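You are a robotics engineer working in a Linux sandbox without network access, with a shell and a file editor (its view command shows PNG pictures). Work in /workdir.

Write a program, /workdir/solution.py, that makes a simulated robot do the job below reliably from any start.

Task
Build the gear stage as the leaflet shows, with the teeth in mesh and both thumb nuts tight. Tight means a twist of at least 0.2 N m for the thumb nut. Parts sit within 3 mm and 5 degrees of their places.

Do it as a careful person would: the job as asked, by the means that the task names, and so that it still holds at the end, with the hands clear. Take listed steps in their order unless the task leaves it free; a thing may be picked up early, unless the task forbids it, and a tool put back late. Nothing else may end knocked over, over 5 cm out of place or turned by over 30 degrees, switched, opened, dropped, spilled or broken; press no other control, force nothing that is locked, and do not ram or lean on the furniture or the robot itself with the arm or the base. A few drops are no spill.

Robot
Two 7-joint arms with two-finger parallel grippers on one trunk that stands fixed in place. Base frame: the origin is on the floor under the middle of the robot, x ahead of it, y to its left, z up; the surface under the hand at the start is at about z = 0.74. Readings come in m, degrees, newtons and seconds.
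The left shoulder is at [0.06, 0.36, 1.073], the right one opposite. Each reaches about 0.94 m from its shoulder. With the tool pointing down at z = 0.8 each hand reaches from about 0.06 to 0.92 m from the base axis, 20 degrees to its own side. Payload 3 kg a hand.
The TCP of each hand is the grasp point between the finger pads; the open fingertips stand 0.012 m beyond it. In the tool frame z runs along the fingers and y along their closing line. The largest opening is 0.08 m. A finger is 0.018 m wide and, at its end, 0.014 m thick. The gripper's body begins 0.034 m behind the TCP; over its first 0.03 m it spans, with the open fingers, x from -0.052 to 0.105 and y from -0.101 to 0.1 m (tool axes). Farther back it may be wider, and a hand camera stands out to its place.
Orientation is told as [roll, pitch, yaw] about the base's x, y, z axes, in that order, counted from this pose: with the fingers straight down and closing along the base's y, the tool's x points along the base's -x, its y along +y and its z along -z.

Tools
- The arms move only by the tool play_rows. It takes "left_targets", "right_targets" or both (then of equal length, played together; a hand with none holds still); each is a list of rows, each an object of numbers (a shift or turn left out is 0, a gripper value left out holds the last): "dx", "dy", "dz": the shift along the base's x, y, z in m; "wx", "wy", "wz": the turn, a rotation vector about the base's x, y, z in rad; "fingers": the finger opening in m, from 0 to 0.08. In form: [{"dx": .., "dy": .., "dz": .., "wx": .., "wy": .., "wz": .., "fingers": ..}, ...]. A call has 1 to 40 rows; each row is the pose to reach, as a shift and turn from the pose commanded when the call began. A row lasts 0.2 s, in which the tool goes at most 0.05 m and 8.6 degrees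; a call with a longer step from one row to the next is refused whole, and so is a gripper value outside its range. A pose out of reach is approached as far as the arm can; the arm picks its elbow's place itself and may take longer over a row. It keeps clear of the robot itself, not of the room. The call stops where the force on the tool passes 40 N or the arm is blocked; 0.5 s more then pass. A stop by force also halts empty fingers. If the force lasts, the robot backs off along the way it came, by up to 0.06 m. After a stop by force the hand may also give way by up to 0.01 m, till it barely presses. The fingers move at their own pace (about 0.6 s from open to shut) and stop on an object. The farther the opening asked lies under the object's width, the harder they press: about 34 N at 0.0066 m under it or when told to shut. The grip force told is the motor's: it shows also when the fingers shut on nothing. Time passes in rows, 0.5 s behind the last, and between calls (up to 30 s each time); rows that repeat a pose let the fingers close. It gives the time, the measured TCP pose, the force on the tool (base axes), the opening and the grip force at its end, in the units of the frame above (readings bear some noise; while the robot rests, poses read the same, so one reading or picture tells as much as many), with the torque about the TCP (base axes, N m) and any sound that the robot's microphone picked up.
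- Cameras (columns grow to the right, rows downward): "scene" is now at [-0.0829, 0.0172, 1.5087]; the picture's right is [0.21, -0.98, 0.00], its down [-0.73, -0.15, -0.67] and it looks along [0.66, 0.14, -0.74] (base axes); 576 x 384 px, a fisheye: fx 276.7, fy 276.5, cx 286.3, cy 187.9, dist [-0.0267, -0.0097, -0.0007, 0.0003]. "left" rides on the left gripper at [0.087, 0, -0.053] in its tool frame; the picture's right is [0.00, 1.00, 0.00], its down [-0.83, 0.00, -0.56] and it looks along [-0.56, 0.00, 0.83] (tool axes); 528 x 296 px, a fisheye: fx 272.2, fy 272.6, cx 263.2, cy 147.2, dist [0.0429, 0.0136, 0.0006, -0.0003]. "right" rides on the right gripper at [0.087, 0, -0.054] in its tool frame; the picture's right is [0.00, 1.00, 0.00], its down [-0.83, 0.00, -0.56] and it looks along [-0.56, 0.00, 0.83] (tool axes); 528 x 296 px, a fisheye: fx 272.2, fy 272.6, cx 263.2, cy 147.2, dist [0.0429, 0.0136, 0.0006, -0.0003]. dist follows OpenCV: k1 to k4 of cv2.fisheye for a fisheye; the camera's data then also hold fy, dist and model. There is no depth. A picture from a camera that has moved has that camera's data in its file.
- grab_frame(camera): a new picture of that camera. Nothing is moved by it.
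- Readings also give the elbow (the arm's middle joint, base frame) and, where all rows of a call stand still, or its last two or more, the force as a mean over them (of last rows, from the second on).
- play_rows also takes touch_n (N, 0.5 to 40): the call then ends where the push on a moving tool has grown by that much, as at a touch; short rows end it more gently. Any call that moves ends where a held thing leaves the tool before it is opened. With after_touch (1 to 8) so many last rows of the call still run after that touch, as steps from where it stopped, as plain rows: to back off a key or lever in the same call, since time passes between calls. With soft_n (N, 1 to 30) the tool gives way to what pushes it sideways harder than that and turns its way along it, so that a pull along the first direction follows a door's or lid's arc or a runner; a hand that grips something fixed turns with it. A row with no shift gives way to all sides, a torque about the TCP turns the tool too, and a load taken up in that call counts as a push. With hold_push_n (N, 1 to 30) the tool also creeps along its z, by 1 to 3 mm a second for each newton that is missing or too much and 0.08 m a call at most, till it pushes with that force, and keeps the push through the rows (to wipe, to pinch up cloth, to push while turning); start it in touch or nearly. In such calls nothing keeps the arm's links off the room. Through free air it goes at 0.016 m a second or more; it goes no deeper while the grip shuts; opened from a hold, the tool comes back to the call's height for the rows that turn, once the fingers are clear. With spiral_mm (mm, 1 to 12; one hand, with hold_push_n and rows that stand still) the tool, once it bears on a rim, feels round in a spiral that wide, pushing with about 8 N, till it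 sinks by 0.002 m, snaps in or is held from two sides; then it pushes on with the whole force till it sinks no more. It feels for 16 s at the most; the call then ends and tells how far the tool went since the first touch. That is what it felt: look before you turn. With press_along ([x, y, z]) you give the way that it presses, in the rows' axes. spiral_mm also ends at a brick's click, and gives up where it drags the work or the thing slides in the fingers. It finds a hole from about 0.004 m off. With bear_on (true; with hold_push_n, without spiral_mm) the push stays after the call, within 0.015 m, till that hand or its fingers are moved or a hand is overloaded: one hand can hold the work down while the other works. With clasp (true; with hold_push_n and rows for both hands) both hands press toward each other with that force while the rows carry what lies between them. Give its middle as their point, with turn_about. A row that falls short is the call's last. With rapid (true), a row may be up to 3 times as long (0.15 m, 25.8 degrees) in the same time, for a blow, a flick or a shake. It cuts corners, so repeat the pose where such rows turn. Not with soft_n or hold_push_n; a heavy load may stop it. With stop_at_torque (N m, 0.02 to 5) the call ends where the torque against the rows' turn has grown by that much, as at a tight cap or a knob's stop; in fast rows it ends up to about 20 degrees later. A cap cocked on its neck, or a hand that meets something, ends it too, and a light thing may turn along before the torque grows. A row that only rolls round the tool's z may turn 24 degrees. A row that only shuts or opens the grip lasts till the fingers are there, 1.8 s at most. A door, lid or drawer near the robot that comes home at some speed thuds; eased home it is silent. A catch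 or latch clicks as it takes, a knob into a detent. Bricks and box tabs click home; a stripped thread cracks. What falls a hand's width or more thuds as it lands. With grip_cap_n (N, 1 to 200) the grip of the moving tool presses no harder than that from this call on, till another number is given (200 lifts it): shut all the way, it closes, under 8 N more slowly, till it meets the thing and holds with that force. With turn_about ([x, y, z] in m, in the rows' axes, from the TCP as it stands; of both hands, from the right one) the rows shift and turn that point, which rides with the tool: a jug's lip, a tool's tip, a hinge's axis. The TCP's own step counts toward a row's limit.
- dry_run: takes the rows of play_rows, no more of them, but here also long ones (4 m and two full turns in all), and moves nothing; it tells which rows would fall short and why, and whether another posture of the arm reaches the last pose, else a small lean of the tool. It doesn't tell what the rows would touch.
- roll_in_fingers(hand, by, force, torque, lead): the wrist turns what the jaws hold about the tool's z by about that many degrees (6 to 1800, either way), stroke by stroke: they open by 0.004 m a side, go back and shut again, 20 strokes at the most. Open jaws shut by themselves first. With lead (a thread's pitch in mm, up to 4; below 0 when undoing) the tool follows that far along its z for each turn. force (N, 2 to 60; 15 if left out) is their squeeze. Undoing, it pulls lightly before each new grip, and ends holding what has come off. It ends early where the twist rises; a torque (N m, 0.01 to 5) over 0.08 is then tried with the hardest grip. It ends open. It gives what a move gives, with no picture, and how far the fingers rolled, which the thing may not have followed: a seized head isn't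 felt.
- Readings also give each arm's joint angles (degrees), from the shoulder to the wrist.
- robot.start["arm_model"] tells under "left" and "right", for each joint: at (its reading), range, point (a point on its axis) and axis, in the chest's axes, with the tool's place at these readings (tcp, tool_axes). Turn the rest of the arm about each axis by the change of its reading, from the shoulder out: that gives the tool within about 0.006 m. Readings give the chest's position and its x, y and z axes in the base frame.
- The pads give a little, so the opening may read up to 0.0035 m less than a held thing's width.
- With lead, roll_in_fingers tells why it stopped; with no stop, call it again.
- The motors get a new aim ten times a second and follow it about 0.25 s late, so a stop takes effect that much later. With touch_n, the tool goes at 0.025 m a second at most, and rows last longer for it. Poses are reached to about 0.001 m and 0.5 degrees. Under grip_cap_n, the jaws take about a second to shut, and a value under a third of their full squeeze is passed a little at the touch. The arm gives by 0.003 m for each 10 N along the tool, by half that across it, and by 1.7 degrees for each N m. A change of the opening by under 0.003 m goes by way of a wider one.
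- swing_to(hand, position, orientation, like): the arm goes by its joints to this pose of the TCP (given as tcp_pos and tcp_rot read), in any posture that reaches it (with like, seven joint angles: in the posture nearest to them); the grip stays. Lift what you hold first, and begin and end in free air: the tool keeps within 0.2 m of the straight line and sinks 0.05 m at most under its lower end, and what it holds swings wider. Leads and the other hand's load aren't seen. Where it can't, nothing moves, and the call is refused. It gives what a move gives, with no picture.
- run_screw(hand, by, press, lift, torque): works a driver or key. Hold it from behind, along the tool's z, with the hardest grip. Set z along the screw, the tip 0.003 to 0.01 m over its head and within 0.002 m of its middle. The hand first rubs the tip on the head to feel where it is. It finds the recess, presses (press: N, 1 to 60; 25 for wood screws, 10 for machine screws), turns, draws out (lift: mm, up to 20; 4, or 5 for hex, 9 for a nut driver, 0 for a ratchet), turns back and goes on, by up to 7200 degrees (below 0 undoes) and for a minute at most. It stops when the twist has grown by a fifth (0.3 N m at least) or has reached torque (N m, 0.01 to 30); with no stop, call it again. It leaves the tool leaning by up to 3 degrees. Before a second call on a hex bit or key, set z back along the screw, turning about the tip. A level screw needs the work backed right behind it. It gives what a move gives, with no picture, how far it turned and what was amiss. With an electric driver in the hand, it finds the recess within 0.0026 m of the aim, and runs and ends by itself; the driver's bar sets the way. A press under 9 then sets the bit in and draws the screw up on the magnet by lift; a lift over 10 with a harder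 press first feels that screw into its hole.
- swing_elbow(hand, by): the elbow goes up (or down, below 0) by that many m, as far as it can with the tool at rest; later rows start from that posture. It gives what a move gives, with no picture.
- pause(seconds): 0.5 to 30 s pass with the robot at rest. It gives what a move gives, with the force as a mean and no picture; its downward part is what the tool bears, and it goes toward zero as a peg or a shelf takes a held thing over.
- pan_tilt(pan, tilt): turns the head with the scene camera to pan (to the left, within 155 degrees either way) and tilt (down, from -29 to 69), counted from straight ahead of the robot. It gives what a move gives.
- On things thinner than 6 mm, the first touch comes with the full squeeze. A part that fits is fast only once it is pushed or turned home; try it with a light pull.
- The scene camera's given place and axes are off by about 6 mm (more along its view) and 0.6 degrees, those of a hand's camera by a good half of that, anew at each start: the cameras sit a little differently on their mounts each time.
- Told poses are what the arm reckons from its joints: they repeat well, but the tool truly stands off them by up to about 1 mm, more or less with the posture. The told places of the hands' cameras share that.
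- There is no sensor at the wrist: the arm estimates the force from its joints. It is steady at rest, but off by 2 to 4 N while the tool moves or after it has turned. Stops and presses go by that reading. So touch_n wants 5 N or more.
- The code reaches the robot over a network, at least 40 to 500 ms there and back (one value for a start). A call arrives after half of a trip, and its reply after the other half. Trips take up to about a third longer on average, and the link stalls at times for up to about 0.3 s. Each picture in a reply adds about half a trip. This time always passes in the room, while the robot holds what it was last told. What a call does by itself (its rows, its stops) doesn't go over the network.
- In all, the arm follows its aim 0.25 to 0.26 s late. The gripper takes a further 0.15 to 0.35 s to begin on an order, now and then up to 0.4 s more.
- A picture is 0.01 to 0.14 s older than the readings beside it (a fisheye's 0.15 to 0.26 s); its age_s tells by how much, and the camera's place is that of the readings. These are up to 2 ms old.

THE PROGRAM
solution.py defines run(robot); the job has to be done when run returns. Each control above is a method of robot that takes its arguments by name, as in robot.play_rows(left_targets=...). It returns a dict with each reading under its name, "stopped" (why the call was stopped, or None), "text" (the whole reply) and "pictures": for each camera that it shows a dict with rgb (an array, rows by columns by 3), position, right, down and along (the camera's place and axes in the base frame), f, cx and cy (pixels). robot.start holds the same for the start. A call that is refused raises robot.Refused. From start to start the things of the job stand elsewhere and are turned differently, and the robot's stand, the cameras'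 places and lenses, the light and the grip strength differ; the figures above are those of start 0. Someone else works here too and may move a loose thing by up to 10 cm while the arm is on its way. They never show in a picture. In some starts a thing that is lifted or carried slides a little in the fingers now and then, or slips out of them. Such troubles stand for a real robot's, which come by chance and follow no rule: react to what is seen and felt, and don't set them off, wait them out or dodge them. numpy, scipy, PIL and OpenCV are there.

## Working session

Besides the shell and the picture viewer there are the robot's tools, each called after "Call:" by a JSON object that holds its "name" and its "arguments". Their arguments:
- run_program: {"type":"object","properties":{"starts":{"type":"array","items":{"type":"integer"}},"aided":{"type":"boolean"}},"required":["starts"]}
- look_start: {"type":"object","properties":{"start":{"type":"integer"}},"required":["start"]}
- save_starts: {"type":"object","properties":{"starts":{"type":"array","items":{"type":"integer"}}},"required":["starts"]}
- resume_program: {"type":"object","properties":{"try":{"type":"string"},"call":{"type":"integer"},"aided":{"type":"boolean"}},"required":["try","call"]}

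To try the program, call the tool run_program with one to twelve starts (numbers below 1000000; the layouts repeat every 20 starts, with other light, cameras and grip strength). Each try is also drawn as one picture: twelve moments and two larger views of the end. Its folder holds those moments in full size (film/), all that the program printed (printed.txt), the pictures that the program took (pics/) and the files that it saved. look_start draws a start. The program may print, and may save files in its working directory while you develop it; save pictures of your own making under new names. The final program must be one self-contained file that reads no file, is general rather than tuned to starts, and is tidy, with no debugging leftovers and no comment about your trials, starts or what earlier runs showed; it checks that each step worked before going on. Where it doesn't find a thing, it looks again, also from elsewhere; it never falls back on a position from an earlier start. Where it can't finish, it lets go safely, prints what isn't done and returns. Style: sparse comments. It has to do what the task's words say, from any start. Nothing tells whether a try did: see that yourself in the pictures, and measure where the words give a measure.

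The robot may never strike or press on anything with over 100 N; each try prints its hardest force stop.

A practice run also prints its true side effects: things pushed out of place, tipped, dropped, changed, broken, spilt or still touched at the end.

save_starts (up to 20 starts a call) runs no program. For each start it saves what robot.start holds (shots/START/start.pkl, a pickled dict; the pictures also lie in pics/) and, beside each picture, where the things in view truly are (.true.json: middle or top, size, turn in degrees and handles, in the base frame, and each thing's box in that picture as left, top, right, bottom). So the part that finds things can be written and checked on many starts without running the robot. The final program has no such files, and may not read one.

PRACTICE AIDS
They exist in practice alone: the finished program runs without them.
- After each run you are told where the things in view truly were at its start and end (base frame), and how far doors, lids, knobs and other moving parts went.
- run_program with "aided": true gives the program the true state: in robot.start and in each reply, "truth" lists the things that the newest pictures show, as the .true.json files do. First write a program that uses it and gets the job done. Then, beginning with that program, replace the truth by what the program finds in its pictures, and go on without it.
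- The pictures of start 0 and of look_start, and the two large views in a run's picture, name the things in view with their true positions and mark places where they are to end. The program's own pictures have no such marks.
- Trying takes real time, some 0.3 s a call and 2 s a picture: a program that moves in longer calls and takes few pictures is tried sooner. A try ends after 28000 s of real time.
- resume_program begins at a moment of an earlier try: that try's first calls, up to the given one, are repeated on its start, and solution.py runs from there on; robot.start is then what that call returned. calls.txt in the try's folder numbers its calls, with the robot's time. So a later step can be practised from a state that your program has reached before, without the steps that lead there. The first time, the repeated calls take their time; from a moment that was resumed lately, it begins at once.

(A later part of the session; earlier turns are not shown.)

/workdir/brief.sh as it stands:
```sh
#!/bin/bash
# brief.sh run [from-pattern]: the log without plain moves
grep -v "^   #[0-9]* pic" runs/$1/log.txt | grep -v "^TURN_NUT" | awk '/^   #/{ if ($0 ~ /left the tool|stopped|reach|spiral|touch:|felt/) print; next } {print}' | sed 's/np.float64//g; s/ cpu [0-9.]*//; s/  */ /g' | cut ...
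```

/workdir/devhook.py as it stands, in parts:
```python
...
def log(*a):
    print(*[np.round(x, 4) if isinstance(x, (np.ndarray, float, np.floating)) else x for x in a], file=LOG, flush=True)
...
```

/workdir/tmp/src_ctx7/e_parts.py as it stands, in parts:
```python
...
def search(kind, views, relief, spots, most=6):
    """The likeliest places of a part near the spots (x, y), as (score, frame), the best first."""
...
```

```bash
cd /workdir && ./brief.sh 025_start79 230 | awk '/ATTEMPT bar/{p=1} p{print}' | head -90
```

```text
ATTEMPT bar t 343.7
SCAN bar 
 bar 0.65 [ 0.6849 -0.1298 0.765 ] lean 0 
FIT_STANDING bar 1 0.6328 [-0.0096 -0.9461 -0.2802] 
CHOOSE_GRASP right bar 0.0967 True [0. 0. 0.006] 0.042 [ 0.6849 -0.1298 0.771 ] [-0. 0. 90.187]
FIT_HELD bar 0.5399 [0.0896 0. 0.0808] tip 0.0 
KIT 0.421 0.3285 [-0.536 1.9345 0. ] 0.0918
 #214 t364 r {'touch_n': 8} [0.556, -0.1293, 0.8198] [-0.1, 0.1, 90.0] 0.0278 [-1.5, -1.1, 2.1] q3 20.4 ez 1.3229 stopped in row 12 (right hand): the force on the tool changed by as much as was asked; the commanded pose now lies o
FIT_STANDING bar 1 0.5409 [ 0.2419 -0.8407 -0.2086] 
DONE bar
ATTEMPT nut t 365.9
SCAN nut 
 nut 0.45 [ 0.432 -0.2514 0.748 ] lean 0 
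FIT_STANDING nut 1 0.4301 [-0.3764 0.1813 -0.9668] 
CHOOSE_GRASP right nut 0.0546 True [0. 0. 0.0075] 0.0396 [ 0.432 -0.2514 0.7555] [ 0. -0. 165.]
FIT_HELD nut 0.3202 [0.1311 0. 0.0895] tip 0.1 
KIT 0.4705 0.4064 [-0.597 0.9742 0. ] 0.3863
 #230 t385 r {'touch_n': 8} [0.5562, -0.2179, 0.8469] [-0.2, 0.0, 165.2] 0.0246 [0.4, 0.5, -0.2] q3 26.1 ez 1.3469 stopped in row 5 (right hand): the force on the tool changed by as much as was asked; the commanded pose now lies o
FIT_HELD nut 0.308 [-0.0586 0. 0.0515] tip 0.1 
 #233 t388 r {'touch_n': 13} [0.5559, -0.2178, 0.8456] [-0.2, 0.0, 165.2] 0.0246 [-0.7, -1.1, 0.6] q3 26.1 ez 1.3471 stopped in row 4 (right hand): the force on the tool changed by as much as was asked; the commanded pose now lies
FIT_HELD nut 0.3009 [-0.0057 0. 0.02 ] tip 0.2 
 #236 t390 r {'touch_n': 13} [0.5575, -0.2174, 0.8476] [-0.2, 0.1, 165.2] 0.0246 [-0.8, -0.5, 1.6] q3 26.2 ez 1.3472 stopped in row 4 (right hand): the force on the tool changed by as much as was asked; the commanded pose now lies
FIT_HELD nut 0.2791 [-0.0327 0. -0.0352] tip 0.3 
 #239 t393 r {'touch_n': 13} [0.555, -0.2184, 0.8417] [-0.3, 0.1, 165.1] 0.0246 [-0.5, 0.5, 2.6] q3 25.8 ez 1.3451 stopped in row 4 (right hand): the force on the tool changed by as much as was asked; the commanded pose now lies o
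FIT_STANDING nut 1 0.2701 [-2.7695 -0.8722 -1.3024] 
FIT_STANDING nut 2 0.269 [-3.5355 -0.2763 -0.5128] 
FIT_STANDING nut 3 0.248 [-3.5755 -0.3632 -0.5576] 
TROUBLE nut it is not seen in its place
REFIT_KIT [ 0.554 -0.1319 0.74 ] -0.0418
ATTEMPT nut t 539.4
FIT_STANDING nut 2 0.3846 [-1.8728 2.0096 -1.1366] 
SCAN nut 
 nut 0.47 [ 0.5519 -0.2178 0.826 ] lean 0 
FIT_STANDING nut 1 0.4963 [-0.0971 -0.3836 -0.2955] 
CHOOSE_GRASP right nut 0.2569 True [0. 0. 0.0075] 0.0396 [ 0.5519 -0.2178 0.8335] [ 0. 0. 45.]
FIT_HELD nut 0.1882 [-0.2229 0. 1.7283] tip 0.3 
KIT 0.3255 0.1547 [6.2505 2.4541 0. ] 0.449
 #343 t557 r {'touch_n': 8} [0.5531, -0.2253, 0.8522] [-0.4, 0.6, 45.0] 0.0249 [1.6, 8.0, -18.1] q3 -25.2 ez 1.352 stopped in row 4 (right hand): the force on the tool changed by as much as was asked; the commanded pose now lies o
FIT_HELD nut 0.2523 [-0.2739 0. 2.5725] tip 0.2 
 #346 t561 r {'touch_n': 13} [0.5534, -0.2311, 0.8441] [-0.2, 0.7, 45.1] 0.0246 [0.0, 1.1, -12.0] q3 -24.5 ez 1.3492 stopped in row 6 (right hand): the force on the tool changed by as much as was asked; the commanded pose now lies
FIT_STANDING nut 1 -0.147 [-0.282 -0.5754 3.3312] 
FIT_STANDING nut 2 -0.1203 [-0.1033 -0.6599 3.1273] 
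FIT_STANDING nut 3 -0.1376 [ 0.2726 -0.046 3.5003] 
TROUBLE nut it is not seen in its place
REFIT_KIT [ 0.5552 -0.1316 0.74 ] -0.116
ATTEMPT nut t 688.8
FIT_STANDING nut 2 -0.1224 [ 0.1888 -0.8701 -11.092 ] 
SCAN nut 
 nut 0.50 [ 0.5489 -0.2331 0.826 ] lean 0 
FIT_STANDING nut 1 0.5336 [-0.2683 -0.3222 0.1065] 
CHOOSE_GRASP right nut 0.2587 True [0. 0. 0.0075] 0.0396 [ 0.5489 -0.2331 0.8335] [ 0. 0. 45.]
 #426 t701 r {'touch_n': 8} [0.5492, -0.2432, 0.8463] [0.0, 0.5, 44.8] 0.04 [-0.4, 0.0, 0.3] q3 -40.3 ez 1.3449 stopped in row 9 (right hand): the force on the tool changed by as much as was asked; the commanded pose now lies on t
TROUBLE nut the fingers met something on their way down
REFIT_KIT [ 0.5557 -0.1451 0.74 ] 0.3411
ATTEMPT nut t 712.0
FIT_STANDING nut 2 0.1172 [-1.6312 -0.6794 8.1956] 
SCAN nut 
 nut 0.48 [ 0.5485 -0.2332 0.826 ] lean 0 
FIT_STANDING nut 1 0.4633 [ 0.2943 -0.0893 -0.3566] 
CHOOSE_GRASP right nut 0.2826 True [0. 0. 0.0075] 0.0396 [ 0.5485 -0.2332 0.8335] [ -0. -0. 180.]
 #441 t724 r {'touch_n': 8} [0.5485, -0.2436, 0.8462] [-0.1, 0.3, 179.9] 0.04 [-1.2, -1.6, 0.0] q3 -24.5 ez 1.353 stopped in row 9 (right hand): the force on the tool changed by as much as was asked; the commanded pose now lies on
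TROUBLE nut the fingers met something on their way down
REFIT_KIT [ 0.556 -0.144 0.74 ] 0.1482
ATTEMPT nut t 743.5
FIT_STANDING nut 2 0.0284 [-0.3142 -0.4424 2.4429] 
SCAN nut 
 nut 0.47 [ 0.5487 -0.2332 0.826 ] lean 0 
FIT_STANDING nut 1 0.4622 [ 0.1747 0.0261 -0.524 ] 
CHOOSE_GRASP right nut 0.3647 True [0. 0. 0.0075] 0.0396 [ 0.5487 -0.2332 0.8335] [ -0. 0. -45.]
 #462 t768 r {'touch_n': 8} [0.5489, -0.2438, 0.8456] [-0.1, 0.2, -44.9] 0.0403 [-0.1, 1.2, -1.8] q3 -9.1 ez 1.355 stopped in row 9 (right hand): the force on the tool changed by as much as was asked; the commanded pose now lies o
TROUBLE nut the fingers met something on their way down
REFIT_KIT [ 0.5555 -0.1446 0.74 ] 0.2095
ATTEMPT nut t 785.8
FIT_STANDING nut 2 0.0282 [ 0.3596 0.1233 -1.1758] 
SCAN nut 
 nut 0.34 [ 0.5483 -0.2317 0.8266] lean 3 
FIT_STANDING nut 1 0.4159 [-0.0045 0.0182 -0.7408] 
CHOOSE_GRASP left nut 0.9764 True [0. 0. 0.0075] 0.0396 [ 0.5482 -0.2321 0.834 ] [ 2.206 2.2044 -51.7875]
 #481 t808 l [0.5646, -0.2564, 0.8322] [2.1, 2.5, -51.5] 0.0 [-2.2, -1.4, -1.1] q3 39.9 ez 1.0661 left hand out of reach, approached as far as the arm can: row 8 (row 8: the arm is stretched; short by 0.006 m and 0.0 degrees) | st
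TROUBLE nut the nut is not in the fingers
ATTEMPT nut t 810.3
FIT_STANDING nut 2 0.1201 [-1.9119 -0.0177 3.6204] 
SCAN nut 
 nut 0.40 [ 0.5525 -0.2377 0.826 ] lean 0 
FIT_STANDING nut 1 0.3843 [ 0.0969 0.219 -1.3329] 
CHOOSE_GRASP left nut 0.8609 True [0. 0. 0.0075] 0.0396 [ 0.5525 -0.2377 0.8335] [ -0. 0. -105.]
FIT_HELD nut 0.1538 [0.0998 0. 1.8974] tip 0.3 
KIT 0.4947 0.187 [ 5.1364 10.8796 0. ] 0.3182
 #497 t829 l {'touch_n': 8} [0.56, -0.2278, 0.8574] [0.2, -0.2, -104.8] 0.0246 [2.3, 2.8, -14.2] q3 50.3 ez 1.143 stopped in row 4 (left hand): the force on the tool changed by as much as was asked; the commanded pose now lies on 
FIT_HELD nut 0.2249 [ 0.2574 0. -0.2702] tip 0.6 
```

View /workdir/runs/025_start79/film.png

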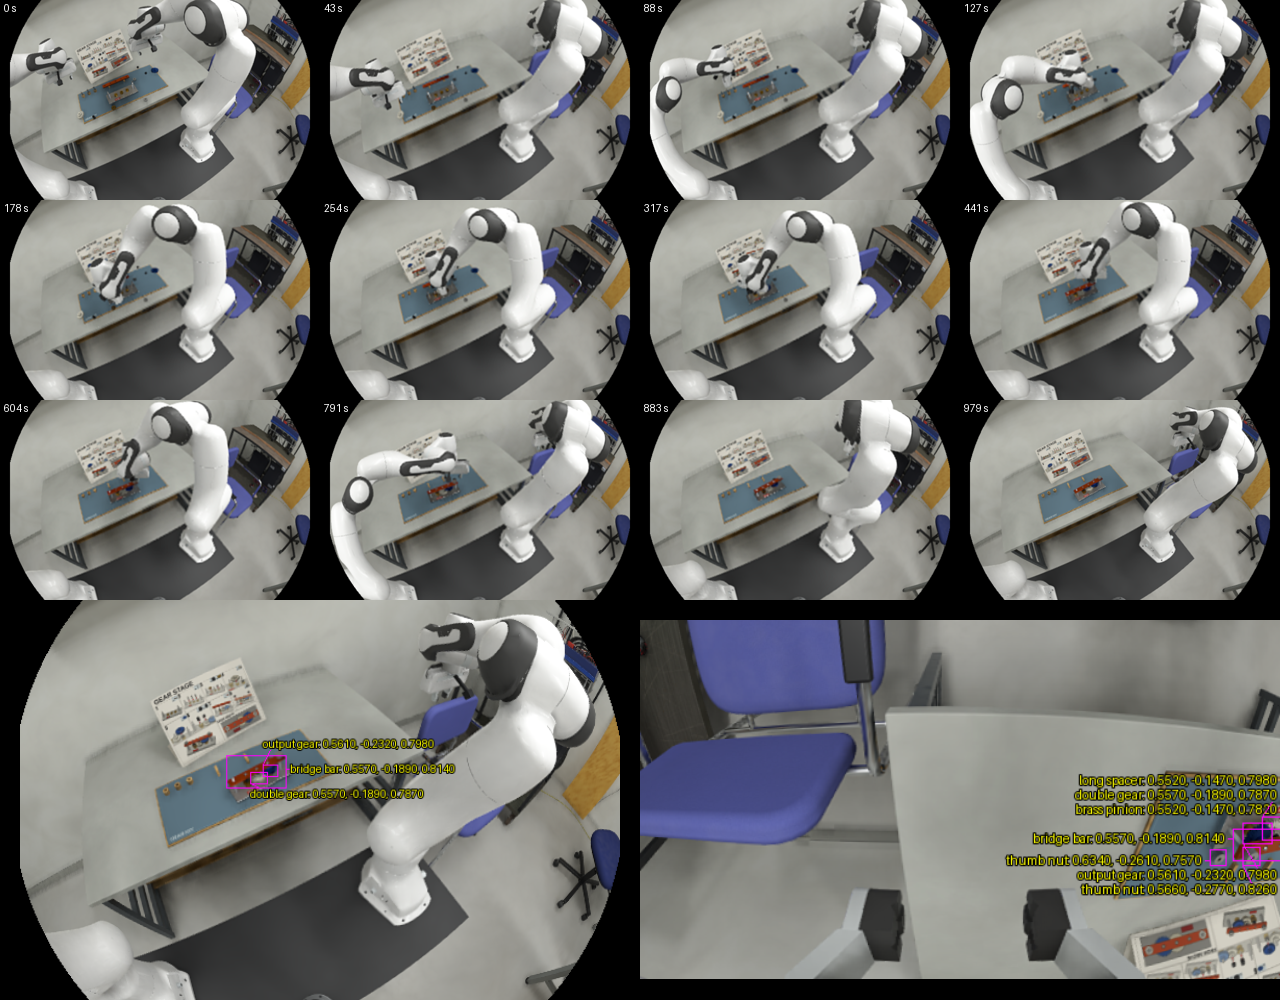

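```bash
cd /workdir && awk '/#239 /{p=1} p{print} /#33[0-9] /{if(p)exit}' runs/025_start79/log.txt | sed 's/np.float64//g; s/ cpu [0-9.]*//; s/  */ /g; s/q3.*ez//' | cut -c1-150 | grep -v "grip_cap" | head -120; grep -h "CALIB\|^KIT" runs/025_start79/log.txt | cut -c1-150
```

```text
 #239 t393 r {'touch_n': 13} [0.555, -0.2184, 0.8417] [-0.3, 0.1, 165.1] 0.0246 [-0.5, 0.5, 2.6]  1.3451 stopped in row 4 (right hand): the force on t
 #240 t395 r [0.5554, -0.2173, 0.8415] [-0.3, 0.1, 165.1] 0.0357 [0.1, 0.7, 2.1]  1.3451 
 #241 t396 r [0.5552, -0.2169, 0.8412] [-0.3, 0.0, 148.5] 0.0357 [-1.1, 0.4, 2.7]  1.346 
 #242 t397 r [0.5552, -0.217, 0.8411] [-0.3, 0.0, 148.7] 0.0357 [-1.0, 1.2, 2.0]  1.346 
 #244 t400 r [0.5555, -0.2185, 0.8404] [-0.2, -0.1, -26.5] 0.0255 [1.8, 2.0, 5.5]  1.348 
 #245 t401 r [0.5552, -0.2171, 0.8405] [-0.2, -0.1, -26.5] 0.0365 [0.8, 7.3, 3.4]  1.348 
TURN_NUT 175 -0.07
 #246 t404 r [0.5553, -0.217, 0.8409] [0.0, 0.1, 149.0] 0.0365 [-0.1, 0.6, -0.1]  1.345 
 #248 t407 r [0.5553, -0.2184, 0.84] [0.0, 0.0, -26.6] 0.0252 [1.4, 1.6, 3.4]  1.3479 
 #249 t409 r [0.5553, -0.2184, 0.8399] [0.0, 0.0, -26.6] 0.0362 [0.0, 5.9, 2.9]  1.3479 
TURN_NUT 175 -0.01
 #250 t411 r [0.5553, -0.2173, 0.8397] [-0.2, 0.2, 148.8] 0.0362 [-0.6, 0.2, 1.3]  1.3451 
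 #252 t415 r [0.5551, -0.2183, 0.8392] [-0.2, 0.2, -26.5] 0.0249 [0.0, 2.6, 2.3]  1.348 
 #253 t416 r [0.5548, -0.2168, 0.8391] [-0.2, 0.2, -26.4] 0.0371 [-0.3, 6.5, 2.7]  1.3479 
TURN_NUT 175 0.05
 #254 t418 r [0.5549, -0.2168, 0.8392] [0.1, 0.1, 149.1] 0.0371 [0.3, 0.5, -0.2]  1.3449 
 #256 t422 r [0.5556, -0.2187, 0.8388] [0.0, 0.0, -26.9] 0.0249 [1.4, 2.7, 3.6]  1.3481 
 #257 t423 r [0.5552, -0.2173, 0.8387] [0.0, 0.0, -26.4] 0.0368 [0.7, 6.9, 4.7]  1.3481 
TURN_NUT 175 0.05
 #258 t425 r [0.5545, -0.2178, 0.8386] [-0.3, 0.0, 148.8] 0.0368 [-0.2, 0.1, 1.6]  1.3439 
 #260 t429 r [0.5554, -0.2187, 0.8379] [-0.2, -0.1, -26.7] 0.0249 [0.9, 2.3, 4.3]  1.3471 
 #261 t430 r [0.5554, -0.2187, 0.8378] [-0.2, 0.0, -26.8] 0.0368 [1.1, 7.2, 4.1]  1.3471 
TURN_NUT 175 0.09
 #262 t433 r [0.5545, -0.217, 0.8381] [-0.1, 0.1, 149.0] 0.0368 [1.6, 0.5, -0.6]  1.344 
 #264 t436 r [0.5553, -0.2184, 0.8376] [-0.1, 0.1, -26.5] 0.0252 [1.6, 0.4, 1.9]  1.347 
 #265 t438 r [0.5552, -0.2184, 0.8376] [-0.1, 0.1, -26.4] 0.0371 [0.8, 5.3, 2.3]  1.347 
TURN_NUT 175 0.01
 #266 t440 r [0.5546, -0.2166, 0.8371] [-0.2, 0.4, 149.1] 0.0371 [0.1, 1.0, 0.3]  1.3431 
 #268 t443 r [0.5551, -0.2182, 0.8362] [0.0, -0.1, -26.3] 0.0252 [1.3, 3.5, 4.0]  1.347 
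 #269 t445 r [0.5548, -0.2169, 0.8362] [0.0, -0.1, -26.5] 0.0362 [-0.1, 5.6, 2.8]  1.3471 
TURN_NUT 175 0.01
 #270 t447 r [0.5554, -0.2169, 0.8366] [-0.1, 0.1, 148.9] 0.0362 [-1.3, 0.5, 1.4]  1.3419 
 #272 t451 r [0.555, -0.2181, 0.8354] [0.0, 0.1, -26.5] 0.0252 [0.8, 2.2, 4.0]  1.346 
 #273 t452 r [0.555, -0.217, 0.8362] [0.0, 0.1, -26.5] 0.0362 [0.8, 5.6, 4.5]  1.347 
TURN_NUT 175 0.02
 #274 t454 r [0.5549, -0.2171, 0.8361] [-0.1, 0.3, 149.1] 0.0362 [-0.3, 0.5, 1.6]  1.3428 
 #276 t458 r [0.555, -0.2183, 0.8354] [-0.1, 0.2, -26.7] 0.0252 [0.7, 3.2, 5.7]  1.346 
 #277 t459 r [0.5548, -0.2169, 0.8354] [-0.1, 0.2, -26.3] 0.0362 [0.0, 5.7, 3.7]  1.346 
TURN_NUT 175 -0.06
 #278 t462 r [0.5548, -0.2172, 0.835] [0.0, 0.0, 148.9] 0.0362 [-0.1, 0.2, -0.2]  1.342 
 #280 t465 r [0.5551, -0.2183, 0.8344] [-0.2, 0.2, -26.3] 0.0249 [-1.0, 2.7, 4.2]  1.3459 
 #281 t466 r [0.5554, -0.2175, 0.8344] [-0.2, 0.2, -26.3] 0.0368 [1.2, 5.8, 3.5]  1.3459 
TURN_NUT 175 -0.07
 #282 t469 r [0.5553, -0.2166, 0.835] [0.0, 0.2, 149.2] 0.0368 [0.7, 0.1, 1.8]  1.3422 
 #284 t472 r [0.5552, -0.2183, 0.8342] [-0.1, 0.0, -26.7] 0.0249 [1.2, 4.0, 3.4]  1.3458 
 #285 t473 r [0.5548, -0.2171, 0.8345] [-0.1, 0.0, -26.4] 0.0368 [1.8, 6.7, 3.2]  1.346 
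TURN_NUT 175 -0.09
 #286 t476 r [0.5553, -0.2178, 0.8344] [-0.1, 0.3, 149.0] 0.0368 [-0.1, -0.7, 1.2]  1.3421 
 #288 t479 r [0.5556, -0.2185, 0.8335] [-0.1, -0.1, -26.9] 0.0249 [1.4, 3.6, 3.6]  1.3449 
 #289 t480 r [0.5551, -0.2171, 0.8336] [-0.1, -0.1, -26.4] 0.0371 [-0.3, 6.1, 3.6]  1.3448 
TURN_NUT 175 -0.09
 #290 t483 r [0.5552, -0.2168, 0.8329] [-0.1, -0.1, 148.9] 0.0371 [0.1, 0.4, 0.7]  1.3411 
 #292 t486 r [0.5546, -0.2188, 0.8333] [0.0, 0.2, -26.4] 0.0255 [-4.1, 0.4, 5.8]  1.3461 
 #293 t488 r [0.5545, -0.2189, 0.8333] [0.0, 0.2, -26.5] 0.0362 [-0.5, 7.0, 3.8]  1.3458 
TURN_NUT 175 0.12
 #294 t490 r [0.5555, -0.2171, 0.8335] [0.0, 0.1, 148.6] 0.0362 [0.7, 0.2, 0.3]  1.3408 
 #296 t494 r [0.555, -0.2194, 0.8334] [-0.2, 0.2, -26.7] 0.0255 [-1.4, -0.3, 2.8]  1.346 
 #297 t495 r [0.5549, -0.2194, 0.8334] [-0.2, 0.3, -26.7] 0.0365 [-0.1, 5.7, 2.5]  1.346 
TURN_NUT 175 0.15
 #299 t498 r [0.5549, -0.2195, 0.8334] [-0.2, 0.0, -28.3] 0.0255 [-0.7, 0.5, 3.7]  1.3458 
 #300 t499 r [0.5549, -0.2195, 0.8334] [-0.2, 0.0, -28.4] 0.0365 [0.2, 6.1, 3.3]  1.3458 
TURN_NUT 2.3 0.19
 #302 t501 r [0.5547, -0.2195, 0.8334] [-0.2, 0.1, -30.8] 0.0252 [-1.0, 2.6, 2.7]  1.346 
 #303 t503 r [0.5547, -0.2196, 0.8334] [-0.2, 0.0, -30.9] 0.0362 [0.4, 7.1, 2.7]  1.346 
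TURN_NUT 2.3 0.12
 #305 t506 r [0.5546, -0.2195, 0.8334] [-0.2, 0.1, -33.0] 0.0252 [-1.2, 0.8, 5.1]  1.346 
 #306 t507 r [0.5545, -0.2195, 0.8334] [-0.2, 0.1, -33.1] 0.0362 [0.3, 6.8, 3.4]  1.346 
TURN_NUT 2.3 0.18
 #308 t509 r [0.5543, -0.2198, 0.8334] [-0.3, 0.2, -35.6] 0.0252 [-2.4, 1.3, 6.0]  1.3458 
 #309 t511 r [0.5543, -0.2197, 0.8334] [-0.2, 0.2, -35.7] 0.0371 [0.1, 7.4, 4.0]  1.3458 
TURN_NUT 2.3 0.16
 #311 t513 r [0.5542, -0.2198, 0.8334] [-0.3, 0.3, -37.7] 0.0249 [-2.5, -0.5, 5.4]  1.3459 
 #312 t515 r [0.5542, -0.2198, 0.8334] [-0.2, 0.2, -37.8] 0.0368 [0.5, 7.9, 4.3]  1.3459 
TURN_NUT 2.3 0.0
 #314 t517 r [0.5544, -0.2201, 0.8334] [-0.3, -0.1, -40.1] 0.0249 [-2.1, -0.3, 5.0]  1.346 
 #315 t519 r [0.5544, -0.2201, 0.8334] [-0.2, -0.2, -40.2] 0.0368 [0.4, 7.0, 3.9]  1.346 
TURN_NUT 2.3 0.03
 #317 t521 r [0.5542, -0.22, 0.8334] [-0.3, -0.1, -42.3] 0.0249 [-1.8, -1.2, 6.2]  1.3461 
 #318 t523 r [0.5542, -0.2201, 0.8334] [-0.2, -0.1, -42.3] 0.0368 [0.6, 7.2, 4.1]  1.3459 
TURN_NUT 2.3 0.31
 #319 t524 r [0.5549, -0.2171, 0.8636] [-0.3, -0.1, -42.3] 0.0368 [1.0, 6.7, 2.8]  1.3581 
 #320 pic 69 right
FIT_STANDING nut 1 0.2701 [-2.7695 -0.8722 -1.3024] 
 #321 t527 r [0.5535, -0.2191, 0.9164] [-0.2, -0.1, 29.9] 0.0795 [1.0, 4.2, 1.9]  1.3749 
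 #322 pic 70 right
FIT_STANDING nut 2 0.269 [-3.5355 -0.2763 -0.5128] 
 #323 t531 r [0.558, -0.2206, 0.9171] [-0.1, 0.0, 120.1] 0.0795 [-0.2, 1.5, 1.1]  1.3742 
 #324 pic 71 right
FIT_STANDING nut 3 0.248 [-3.5755 -0.3632 -0.5576] 
TROUBLE nut it is not seen in its place
 #325 t532 r [0.5579, -0.1318, 0.8533] [0.0, 0.1, 120.0] 0.0795 [1.1, -0.1, 2.2]  1.3409 
 #326 pic 72 right
 #327 t537 r [0.445, -0.1291, 0.8782] [-0.3, -22.0, -0.1] 0.0795 [1.0, 7.0, 2.3]  1.383 
 #328 pic 73 right
 #329 t539 r [0.5654, -0.1379, 0.8744] [-0.3, 0.1, -45.1] 0.0795 [-0.8, 6.9, 3.3]  1.3419 
 #330 pic 74 right
CALIBRATE 0.5078 [ 0.5548 -0.1306  0.74  ] 0.0828 mount [-0.304  -0.9829 -2.0035]  None cpu 1.5
CALIBRATE 0.5221 [ 0.5554 -0.1298  0.74  ] 0.3003 mount [-4.8363 -1.9041  6.4123]  None cpu 1.3
KIT 0.4791 0.3876 [0.5383 0.4928 0.    ] 0.2987
KIT 0.5409 0.2333 [0.983  0.5182 0.    ] -0.049
KIT 0.4744 0.2316 [-1.3795  0.0883  0.    ] -0.0005
KIT 0.4669 0.2619 [1.0636 0.6342 0.    ] 0.183
KIT 0.5342 0.4092 [-0.2215 -1.5609  0.    ] -0.1331
KIT 0.5634 0.5389 [-0.022  -0.9743  0.    ] -0.2192
KIT 0.6434 0.5989 [-0.0025 -0.4246  0.    ] -0.1598
KIT 0.4566 0.3909 [-0.2677 -0.2782  0.    ] 0.4559
KIT 0.562 0.4994 [-0.0691 -1.0911  0.    ] -0.023
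KIT 0.421 0.3285 [-0.536   1.9345  0.    ] 0.0918
KIT 0.4705 0.4064 [-0.597   0.9742  0.    ] 0.3863
KIT 0.3255 0.1547 [6.2505 2.4541 0.    ] 0.449
KIT 0.4947 0.187 [ 5.1364 10.8796  0.    ] 0.3182
```

```bash
cd /workdir && sed -n 1,40p src/d_kit.py; cat src/c_view.py
```

```text
LEVEL = np.array([1, 1, 0, 0, 0, 4.0])
SHEET = Frame((0, 0, 0), turn((0, LEAFLET_LEAN - np.pi / 2, 0)))


def kit_outline():
    edges = [loop(rectangle((0.042, 0.1084)), PLATE_RIM, 1, piece=0.008),
             loop(rectangle((0.0076, 0.0192), (-0.0318, 0.0435)), PLATE_RIM, 1),
             loop(rectangle((0.1345, 0.3145), (BOARD_X, 0)), BOARD_TOP, 1, piece=0.03)]
    for y in AXLES.values():
        edges += [loop(circle(0.0111, (0, y)), BUSH_TOP - 0.0003, 1), contour(0.0111, PLATE_RIM + 0.003, BUSH_TOP, (0, y))]
    return Outline(*edges)


def leaflet_outline():
    """The sheet's border, and the panel and the bar of its picture from above."""
    boxes = ((0.149, 0.211), (0.153, 0)), ((0.0345, 0.088), (0.0495, -0.1015)), ((0.012, 0.087), (0.05, -0.102))
    loops = [loop(rectangle(*box), 0, 1, outward=-1, piece=0.012) for box in boxes]
    return Outline(*[(*map(SHEET.out, vectors), sort) for *vectors, sort in loops])


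def kit_probes():
    """Points on and round the board as (colour, points, weights); the weight is negative where it must not show."""
    rings = [loop(rectangle(np.add(BOARD_HALF, d), (BOARD_X, 0)), BOARD_TOP, 1, piece=0.06)[0] for d in (-0.03, -0.012, 0.002, 0.02)]
    inner, outer = np.vstack(rings[:2]), np.vstack([*rings[2:], raised(grid((0, 0), (0.03, 0.09), 0.03), PLATE_RIM)])
    return [("board", np.vstack([inner, outer]), np.repeat([1.0, -1.0], [len(inner), len(outer)]))]


def leaflet_probes():
    """The same for the red bars and the blue gears in the leaflet's pictures."""
    red = np.vstack([np.linspace((0.05, -0.045), (0.05, -0.16), 12), np.linspace((0.076, 0.14), (0.067, 0.065), 8),
                     np.linspace((0.157, -0.02), (0.148, -0.085), 4)])
    blue = np.array([(0.141, 0.16), (0.141, 0.142), (0.053, 0.083), (0.053, 0.069), (0.033, -0.135), (0.067, -0.135), (0.116, 0.012)])
    return [(colour, SHEET.out(raised(np.vstack([xy, xy + (d, 0), xy - (d, 0)]), 0)), np.repeat([1.0, -0.5, -0.5], len(xy)))
            for colour, xy, d in (("bar", red, 0.02), ("output gear", blue, 0.022))]


KIT_OUTLINE, LEAFLET_OUTLINE = kit_outline(), leaflet_outline()



class View:
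    """A hand camera's picture, straightened, with the direction of its edges as doubled angles."""

    FOCAL, SIZE = 300.0, (840, 480)
    CENTRE = np.array(SIZE) / 2

    def __init__(self, picture, eye, tcp, opening):
        axes = np.column_stack([picture[k] for k in ("right", "down", "along")])
        self.eye, self.tool = eye, Frame(tcp, Rotation.from_matrix(axes @ eye.told.axes.T).as_matrix())
        self.image = cv2.remap(picture["rgb"], *eye.maps, cv2.INTER_CUBIC, borderMode=cv2.BORDER_REPLICATE)
        self.seen = eye.inside & ~self.cover(eye.mount.inverse(), finger_hulls(opening), 4)
        self.open, self.fields = self.seen, {}

    def without(self, solids):
        """This view with the known things blanked out."""
        rest = copy.copy(self)
        rest.seen = self.seen & ~self.cover(self.camera.inverse(), [s.corners() for s in solids], 1)
        rest.fields = {0: self.field(0) * rest.seen[..., None]}
        return rest

    @property
    def camera(self):
        return self.tool.times(self.eye.mount)

    def pixels(self, local):
        return local[..., :2] / np.maximum(local[..., 2:], 0.01) * self.FOCAL + self.CENTRE

    def cover(self, frame, hulls, grow=0):
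        """The pixels that convex sets of points hide; the frame leads from their axes to the camera's."""
        mask = np.zeros(self.SIZE[::-1], np.uint8)
        for points in hulls:
            local = frame.out(points)
            if (local[:, 2] > 0.01).sum() > 2:
                outline = cv2.convexHull(np.round(self.pixels(local[local[:, 2] > 0.01])).astype(np.int32))
                cv2.fillConvexPoly(mask, outline, 1)
        return cv2.dilate(mask, np.ones((2 * grow + 1,) * 2, np.uint8)) > 0

    def field(self, blur):
        if blur not in self.fields:
            self.fields[blur] = cv2.GaussianBlur(self.field(0), (0, 0), blur) if blur else self.edges()
        return self.fields[blur]

    def colour(self, name):
        """Three layers: where the picture has that colour, where it counts, and where it shows the room."""
        if name not in self.fields:
            smooth = cv2.GaussianBlur(np.float32(self.image) + 8, (0, 0), 1.0) * self.eye.gain
            tint = np.log(smooth / smooth[..., 1:2])
            tests = zip((tint[..., 0], tint[..., 2], smooth[..., 1] - 8), COLOURS[name])
            match = np.all([(low <= value) & (value <= high) for value, (low, high) in tests], 0)
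            self.fields[name] = cv2.GaussianBlur(np.float32(np.dstack([match & self.seen, self.seen, self.open])), (0, 0), 1.0)
        return self.fields[name]

    def clutter(self, straight):
        """Where strong edges lie close together: of many directions as on a round part, or straight ones too."""
        strong = cv2.GaussianBlur(self.field(0) * np.clip(self.field(0)[..., 2:3] / 0.2 - 1.3, 0, 1), (0, 0), 6)
        return strong[..., 2] - (0 if straight else 0.9 * np.hypot(strong[..., 0], strong[..., 1]))

    def at(self, image, points):
        return lookup(image, self.pixels(self.camera.into(points)))

    def edges(self):
        def slopes(blur):
            smooth = cv2.GaussianBlur(np.float32(self.image), (0, 0), blur)
            return cv2.Scharr(smooth, -1, 1, 0) / 32, cv2.Scharr(smooth, -1, 0, 1) / 32

        gx, gy = slopes(0.8)
        xx, yy, xy = (gx * gx).sum(2), (gy * gy).sum(2), (gx * gy).sum(2)
        peak = cv2.GaussianBlur(cv2.dilate(xx + yy, np.ones((3, 3))), (0, 0), 1.0)
        shading = sum((g * g).sum(2) for g in slopes(3.0))
        grain = 6 * np.median((xx + yy)[self.eye.inside]) + 3
        scale = self.seen * np.clip(1 - shading / (peak + 1e-6), 0, 1) / (peak + grain)
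        return np.float32(np.dstack([(yy - xx) * scale, -2 * xy * scale, (xx + yy) * scale, self.seen]))


class Eye:
    """A hand camera's lens, its white balance by a picture of the table, and its mount as told and as found."""

    def __init__(self, picture):
        pixels = picture["rgb"].reshape(-1, 3) + 8.0
        light = pixels[np.argsort(pixels[:, 1])[len(pixels) // 2:-len(pixels) // 10]]
        self.gain = np.float32((167, 168, 160) / np.median(light, 0))
        self.told = self.mount = Frame(CAMERA_PLACE, Rotation.from_euler("xz", (-34.2, 90), degrees=True).as_matrix())
        lens = np.array([[picture["f"], 0, picture["cx"]], [0, picture["fy"], picture["cy"]], [0, 0, 1]])
        plain = np.array([[View.FOCAL, 0, View.CENTRE[0]], [0, View.FOCAL, View.CENTRE[1]], [0, 0, 1]])
        self.maps = cv2.fisheye.initUndistortRectifyMap(lens, np.array(picture["dist"], float), np.eye(3), plain,
                                                        View.SIZE, cv2.CV_32FC1)
        height, width = picture["rgb"].shape[:2]
        self.inside = (np.abs(self.maps[0] - width / 2) < width / 2 - 3) & (np.abs(self.maps[1] - height / 2) < height / 2 - 3)


def finger_hulls(opening):
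    a = opening / 2
    tip = corners((-0.009, a, -0.01), (0.009, a + 0.0145, 0.012))
    root = np.vstack([corners((-0.0105, a + 0.002, -0.012), (0.0105, a + 0.017, 0.0)),
                      corners((-0.0105, a + 0.006, -0.037), (0.0105, a + 0.03, -0.03))])
    return [points * (1, side, 1) for points in (tip, root) for side in (1, -1)]


def corners(low, high):
    return np.array(list(itertools.product(*zip(low, high))), float)


def lookup(image, pixels):
    """The image's values at a table of pixel positions; OpenCV takes only so many columns at once."""
    blocks = np.array_split(np.float32(pixels), pixels.shape[1] // 32000 + 1, axis=1)
    return np.concatenate([cv2.remap(image, block, None, cv2.INTER_LINEAR) for block in blocks], axis=1)


PLAIN, ROUND, TOOTHED = range(3)


class Outline:
    """Short pieces of a thing's edges, each between two faces; a fold in a round wall shows only as its contour."""

    def __init__(self, *pieces, disc=None, balance=0.0):
        self.disc, self.balance = disc, balance
        self.middle, self.along, self.first, self.second, self.sort = (np.float32(np.concatenate(c)) for c in zip(*pieces))
        self.length = 0.5 * np.linalg.norm(self.along[self.sort != ROUND], axis=1).sum()

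    def shown(self, eye):
        """Which pieces each eye sees; the disc (radius, height) hides what lies behind it."""
        first, second = (eye @ n.T > (n * self.middle).sum(1) for n in (self.first, self.second))
        shown = np.where(self.sort == ROUND, first ^ second, first | second)
        if self.disc:
            x, y, z = self.middle.T
            share = (self.disc[1] - z) / (eye[:, 2:] - z + 1e-9)
            shown &= (share < 0) | (np.hypot(x + share * (eye[:, :1] - x), y + share * (eye[:, 1:2] - y)) > self.disc[0])
        return shown

    def thinned(self, stride):
        return Outline([c[::stride] for c in (self.middle, self.along * stride, self.first, self.second, self.sort)], disc=self.disc, balance=self.balance)

    def agreement(self, view, frames, blur, camera=None):
        """For each frame, the length in pixels of the edges that the view bears out, and of all it should show."""
        local = (camera or view.camera).inverse().times(frames)
        axes, eye = np.float32(local.axes.swapaxes(1, 2)), np.float32(local.inverse().pos)
        middle, along = self.middle @ axes + np.float32(local.pos[:, None]), self.along @ axes
        depth = np.maximum(middle[..., 2], 0.01)
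        x, y = middle[..., 0] / depth, middle[..., 1] / depth
        dx, dy = along[..., 0] - x * along[..., 2], along[..., 1] - y * along[..., 2]
        found = lookup(view.field(blur), np.dstack([x, y]) * np.float32(view.FOCAL) + np.float32(view.CENTRE))
        square = dx * dx + dy * dy + 1e-12
        length = self.shown(eye) * np.sqrt(square) * (view.FOCAL / depth)
        cos, sin = (dx * dx - dy * dy) / square, 2 * dx * dy / square
        match = found[..., 0] * cos + found[..., 1] * sin
        if blur > 1 and TOOTHED in self.sort:
            mixed = found[..., 2] - np.hypot(found[..., 0], found[..., 1])
            match = np.where(self.sort == TOOTHED, 0.5 * match + mixed, match)
        return [part.sum(1) - self.balance * np.hypot((part * cos).sum(1), (part * sin).sum(1))
                for part in (length * match, length * found[..., 3])]


def loop(polygon, z, face, outward=1, piece=0.004, sort=PLAIN):
    """The edge where a level face (facing up for 1, down for -1) meets the wall round an anticlockwise polygon."""
    a = np.column_stack([polygon, np.full(len(polygon), z)])
    side = np.roll(a, -1, 0) - a
    count = np.ceil(np.linalg.norm(side, axis=1) / piece).astype(int)
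    index = np.repeat(np.arange(len(a)), count)
    share = np.concatenate([(np.arange(n) + 0.5) / n for n in count])[:, None]
    middle, along = a[index] + side[index] * share, side[index] / count[index, None]
    wall = unit(middle * (1, 1, 0)) if sort == TOOTHED else unit(np.cross(along, UP))
    flat = np.tile(UP * face, (len(index), 1))
    return middle, along, flat, wall if outward > 0 else flat, np.full(len(index), sort)


def contour(radius, bottom, top, xy=(0, 0), sides=20, piece=0.005):
    count = int(np.ceil((top - bottom) / piece))
    angle, z = (g.ravel() for g in np.meshgrid(np.arange(sides) * 2 * np.pi / sides, (np.arange(count) + 0.5) / count))
    spoke = [np.column_stack([np.cos(angle + d), np.sin(angle + d), 0 * angle]) for d in (0, np.pi / sides, -np.pi / sides)]
    middle = spoke[0] * radius + np.column_stack([0 * z + xy[0], 0 * z + xy[1], bottom + z * (top - bottom)])
    return middle, np.tile(UP * (top - bottom) / count, (len(z), 1)), spoke[1], spoke[2], np.full(len(z), ROUND)


def circle(radius, xy=(0, 0), sides=20):
    angle = np.arange(sides) * 2 * np.pi / sides
    return np.column_stack([np.cos(angle), np.sin(angle)]) * radius / np.cos(np.pi / sides) + xy


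def rectangle(half, xy=(0, 0)):
    return np.array([(1, 1), (-1, 1), (-1, -1), (1, -1)]) * half[:2] + xy


def climb(score, spread, rounds=25, crowd=48, start=None):
    """The parameters with the best score, found by an evolution strategy that adapts its covariance."""
    spread = np.asarray(spread, float)
    random = np.random.default_rng(1)
    mean, shape = np.zeros(len(spread)) if start is None else np.array(start, float), np.eye(len(spread))
    weights = np.log(crowd // 4 + 0.5) - np.log(np.arange(1, crowd // 4 + 1))
    weights /= weights.sum()
    for _ in range(rounds):
        steps = random.standard_normal((crowd // 2, len(spread))) @ np.linalg.cholesky(shape).T
        steps = np.vstack([steps, -steps])
        best = steps[np.argsort(-score(mean + steps * spread))[:len(weights)]]
        mean = mean + weights @ best * spread
        shape = 0.6 * shape + 0.4 * (best.T * weights) @ best + 1e-12 * np.eye(len(spread))
    return mean, float(score(mean[None])[0])
```

```bash
cd /workdir && ./brief.sh 025_start93 200 | grep -v "^SCAN\|^FIT_ST\|^CHOOSE" | head -50; ./brief.sh 025_start81 260 | grep -B6 TROUBLE
```

```text
LOCATE 1.2077 [ 0.5022 -0.0821 0.74 ] -0.1554
LOCATE 0.8212 [ 0.7539 -0.1775 0.74 ] -0.9864
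CALIBRATE 0.561 [ 0.5052 -0.0799 0.74 ] -0.066 mount [-1.8524 2.3076 2.5642] None
CALIBRATE 0.5342 [ 0.505 -0.0808 0.74 ] 0.1901 mount [2.5946 0.9876 2.6301] None
 output gear 0.29 [ 0.5496 -0.4751 0.7505] lean 0 
 output gear 0.05 [ 0.5395 -0.4551 0.7505] lean 180 
 double gear 0.39 [0.4832 0.2493 0.7583] lean 14 
 double gear 0.05 [0.4765 0.238 0.7664] lean 109 
 double gear 0.04 [0.4861 0.2703 0.7562] lean 14 
 pinion 0.26 [0.6487 0.247 0.751 ] lean 25 
 long spacer 0.64 [ 0.3877 -0.0952 0.751 ] lean 0 
 short spacer 0.63 [ 0.4337 -0.0822 0.7545] lean 0 
 short spacer 0.60 [ 0.5938 -0.2023 0.7545] lean 0 
 nut 0.45 [ 0.5242 -0.2655 0.757 ] lean 0 
 nut 0.39 [ 0.6882 -0.3752 0.757 ] lean 0 
 nut 0.11 [ 0.7462 -0.3694 0.7551] lean 127 
 nut 0.09 [0.7559 0.0156 0.7549] lean 131 
ATTEMPT pin t 62.8
 pin 0.58 [0.64 0.0894 0.7771] lean 0 
FIT_HELD pin 0.5736 [ 0.7342 0. -0.3164] tip 1.3 
KIT 0.5005 0.4576 [ 0.0084 -0.3524 0. ] -0.192
 #53 t105 l {'touch_n': 8} [0.5048, -0.0385, 0.8188] [0.0, -1.3, -104.9] 0.0093 [0.3, 0.8, 0.0] q3 26.8 ez 1.294 stopped in row 7 (left hand): the force on the tool changed by as much as was asked; th
FIT_HELD pin 0.454 [0.0568 0. 2.1244] tip 0.1 
 #56 t108 l {'touch_n': 13} [0.5051, -0.0383, 0.8181] [0.0, -1.2, -104.9] 0.0093 [1.3, 0.4, 1.8] q3 26.7 ez 1.2929 stopped in row 6 (left hand): the force on the tool changed by as much as was asked; 
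FIT_HELD pin 0.4482 [ 0.1325 0. -2.0662] tip 0.4 
 #59 t111 l {'touch_n': 13} [0.5055, -0.0385, 0.8184] [-0.2, -1.2, -104.9] 0.0093 [-0.5, 0.0, 0.3] q3 26.8 ez 1.293 stopped in row 5 (left hand): the force on the tool changed by as much as was asked;
FIT_HELD pin 0.4639 [ 0.2973 0. -0.0056] tip 0.5 
DONE pin
ATTEMPT pin t 117.8
 pin 0.53 [0.64 0.1393 0.777 ] lean 0 
 #75 t134 l [0.6394, 0.1391, 0.8415] [0.0, 0.0, -14.9] 0.0 [-0.2, 0.8, -0.4] q3 8.7 ez 1.3011 stopped in row 1 (left hand): the held thing left the tool; the commanded pose is now the measured one
TROUBLE pin the pin is not in the fingers
ATTEMPT pin t 136.2
 pin 0.51 [0.64 0.1391 0.7769] lean 0 
FIT_HELD pin 0.5345 [-0.123 0. -0.674] tip 0.1 
KIT 0.5419 0.5084 [-0.2585 0.3198 0. ] -0.0271
 #90 t156 l {'touch_n': 8} [0.5053, -0.0801, 0.8065] [0.1, 0.0, -104.9] 0.0093 [-1.0, 0.9, 0.0] q3 24.4 ez 1.2709 stopped in row 9 (left hand): the force on the tool changed by as much as was asked; t
DONE pin
ATTEMPT pin t 159.0
 pin 0.53 [0.6401 0.1891 0.7774] lean 0 
 #103 t177 l [0.5348, -0.0551, 0.8782] [0.1, 0.3, -38.2] 0.0 [-0.2, -0.6, 1.4] q3 16.5 ez 1.3089 heard: thud | stopped in row 11 (left hand): the held thing left the tool; the commanded pose is now th
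TROUBLE pin the pin is not in the fingers
 pin 0.58 [0.5785 0.0512 0.778 ] lean 0 
 pin 0.21 [0.5182 0.0254 0.77 ] lean 71 
ATTEMPT pin t 184.7
 pin 0.60 [0.5785 0.0509 0.778 ] lean 0 
 #117 t203 l [0.5793, 0.0542, 0.8785] [0.1, 0.0, -89.9] 0.0 [-0.2, 0.0, 0.1] q3 20.8 ez 1.3238 stopped in row 5 (left hand): the held thing left the tool; the commanded pose is now the measured one
TROUBLE pin the pin is not in the fingers
ATTEMPT pin t 204.8
 pin 0.62 [0.5803 0.0494 0.778 ] lean 0 
ATTEMPT output gear t 271.0
SCAN output gear 
 output gear 0.41 [ 0.3113 -0.374 0.7582] lean 17 
FIT_STANDING output gear 1 0.4476 [-0.061 0.1913 -0.1437] 
CHOOSE_GRASP left output gear 1.0068 True [0. 0. 0.013] 0.037 [ 0.3074 -0.3741 0.7706] [ 0. -17.0764 0.9244]
 #151 t292 l [0.308, -0.3736, 0.8411] [0.0, -16.9, 0.7] 0.0222 [0.2, 0.9, -0.1] q3 35.2 ez 1.1621 left hand out of reach, approached as far as the arm can: row 5 (row 5: the arm would meet the other arm; short by 0.018 m and 0.0 degrees)
TROUBLE output gear the way was not free (out of reach)
--
ATTEMPT long spacer t 367.3
SCAN long spacer 
 long spacer 0.64 [0.446 0.0826 0.76 ] lean 0 
FIT_STANDING long spacer 1 0.638 [-0.4381 0.4103 -1.3484] 
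CHOOSE_GRASP right long spacer 0.0717 True [0. 0. 0.0065] 0.032 [0.446 0.0826 0.7665] [ -0. -0. 120.]
 #202 t386 r [0.4462, 0.0818, 0.862] [0.0, -0.3, 120.1] 0.0 [-1.8, -1.9, -0.4] q3 53.8 ez 1.287 stopped in row 1 (right hand): the held thing left the tool; the commanded pose is now the measured one
TROUBLE long spacer the long spacer is not in the fingers
--
ATTEMPT nut t 469.5
SCAN nut 
 nut 0.40 [ 0.2812 -0.1274 0.748 ] lean 0 
FIT_STANDING nut 1 0.4813 [-0.1179 -0.645 -1.6373] 
CHOOSE_GRASP left nut 0.0435 True [0. 0. 0.0075] 0.0396 [ 0.2812 -0.1274 0.7555] [ 0. 0. -120.]
 #262 t496 l {'touch_n': 8} [0.2817, -0.127, 0.7612] [0.1, 0.0, -120.0] 0.0398 [-1.2, -0.1, -0.5] q3 49.6 ez 1.2391 stopped in row 11 (left hand): the force on the tool changed by as much as was asked; the commanded pose now lies on the row's line, as far alon
TROUBLE nut the fingers met something on their way down
```

```bash
cd /workdir && cat > pecks.py <<'E'
import glob,sys,re,collections
T=collections.defaultdict(list); ez=[]
for pat in sys.argv[1:]:
  for f in sorted(glob.glob('runs/%s*/log.txt'%pat)):
    kind=None;n=None
    for l in open(f):
        m=re.search(r' ez ([\d.]+)',l)
        if m: ez.append((float(m.group(1)),f[5:16],l.split()[0]))
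        if l.startswith('ATTEMPT'): kind=l[8:l.index(' t ')]; n=None
        if l.startswith('KIT'): n=[0,0]
        if n is not None and "'touch_n': 13" in l: n[0]+=1
        if n is not None and "'touch_n': 8" in l: n[1]+=1
        if l.startswith(('DONE','TROUBLE','AGAIN')) and n is not None: T[kind].append('%d%s%s'%(n[0],'/m%d'%(n[1]-1) if n[1]>1 else '','' if l[0]=='D' else l[0])); n=None
for k,v in T.items(): print(k,*v)
print(sorted(ez)[:4])
E
python3 pecks.py 025; grep -h "^FIT_STANDING nut 1" runs/025*/log.txt | cut -c1-70 | awk '{print}' | head -40
```

```text
pin 7 1 0 0 0 0 1 2 0 1 1 0 0 2 0 3 0 2
pinion 0 0 0 0 0 0
short spacer 0 0 0 0 0 0 0 0 0 0 0 0
double gear 0 0 0/m2 0 0/m1 0/m1
output gear 0 0 0 0/m3 0/m3 0/m3
long spacer 0 0 0 0 0 0
bar 0 0 0 0 0 0
nut 0 0 0 1 3T 1T 3T 0 0 0 0 1 0
[(1.0661, '025_start79', '#481'), (1.0661, '025_start79', '#482'), (1.088, '025_start79', '#483'), (1.1141, '025_start79', '#138')]
FIT_STANDING nut 1 0.4819 [-0.0271  0.1214 -0.7004]  cpu 0.0
FIT_STANDING nut 1 0.393 [-0.7311 -0.0472  0.6748]  cpu 0.1
FIT_STANDING nut 1 0.4482 [ 0.3638  0.2175 -1.1047]  cpu 0.1
FIT_STANDING nut 1 0.3712 [ 0.1475  1.3921 -0.1351]  cpu 0.1
FIT_STANDING nut 1 0.4377 [-0.1494  0.1297 -0.9359]  cpu 0.0
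FIT_STANDING nut 1 0.3789 [-0.314  -0.2332 -0.6506]  cpu 0.1
FIT_STANDING nut 1 0.4572 [-0.4073  0.2602 -0.3838]  cpu 0.0
FIT_STANDING nut 1 0.388 [ 0.2245  0.973  -0.6574]  cpu 0.1
FIT_STANDING nut 1 0.4301 [-0.3764  0.1813 -0.9668]  cpu 0.0
FIT_STANDING nut 1 0.2701 [-2.7695 -0.8722 -1.3024]  cpu 0.1
FIT_STANDING nut 1 0.4963 [-0.0971 -0.3836 -0.2955]  cpu 0.0
FIT_STANDING nut 1 -0.147 [-0.282  -0.5754  3.3312]  cpu 0.1
FIT_STANDING nut 1 0.5336 [-0.2683 -0.3222  0.1065]  cpu 0.0
FIT_STANDING nut 1 0.4633 [ 0.2943 -0.0893 -0.3566]  cpu 0.0
FIT_STANDING nut 1 0.4622 [ 0.1747  0.0261 -0.524 ]  cpu 0.0
FIT_STANDING nut 1 0.4159 [-0.0045  0.0182 -0.7408]  cpu 0.0
FIT_STANDING nut 1 0.3843 [ 0.0969  0.219  -1.3329]  cpu 0.0
FIT_STANDING nut 1 0.4931 [-0.0042 -0.2136 -0.9674]  cpu 0.0
FIT_STANDING nut 1 0.4112 [-0.1443  0.6049 -1.6242]  cpu 0.0
FIT_STANDING nut 1 0.4632 [ 0.2513 -0.0064 -0.3347]  cpu 0.0
FIT_STANDING nut 1 0.4813 [-0.1179 -0.645  -1.6373]  cpu 0.0
FIT_STANDING nut 1 0.529 [ 0.5972 -0.6242 -1.4332]  cpu 0.0
FIT_STANDING nut 1 0.2909 [-1.8911 -0.885  -1.7136]  cpu 0.1
FIT_STANDING nut 1 0.4327 [-0.1973  0.0612 -0.7373]  cpu 0.1
FIT_STANDING nut 1 0.4812 [-0.8801  0.2029  0.4329]  cpu 0.1
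FIT_STANDING nut 1 0.2334 [0.7544 0.019  1.4714]  cpu 0.1
FIT_STANDING nut 1 0.4451 [ 0.1478 -0.1804 -0.8012]  cpu 0.0
FIT_STANDING nut 1 0.3318 [-1.146  -1.0048 -0.7487]  cpu 0.1
FIT_STANDING nut 1 0.349 [-0.132   0.0235 -1.1807]  cpu 0.1
FIT_STANDING nut 1 0.4186 [-0.1831 -0.3226 -0.3047]  cpu 0.1
FIT_STANDING nut 1 0.4593 [ 0.0847 -0.2369 -1.5555]  cpu 0.1
FIT_STANDING nut 1 0.4138 [-0.7207 -0.4125 -0.7968]  cpu 0.1
FIT_STANDING nut 1 0.4578 [ 0.0012  0.0165 -1.2561]  cpu 0.1
FIT_STANDING nut 1 0.4553 [-0.9261  0.6442 -0.3599]  cpu 0.1
```

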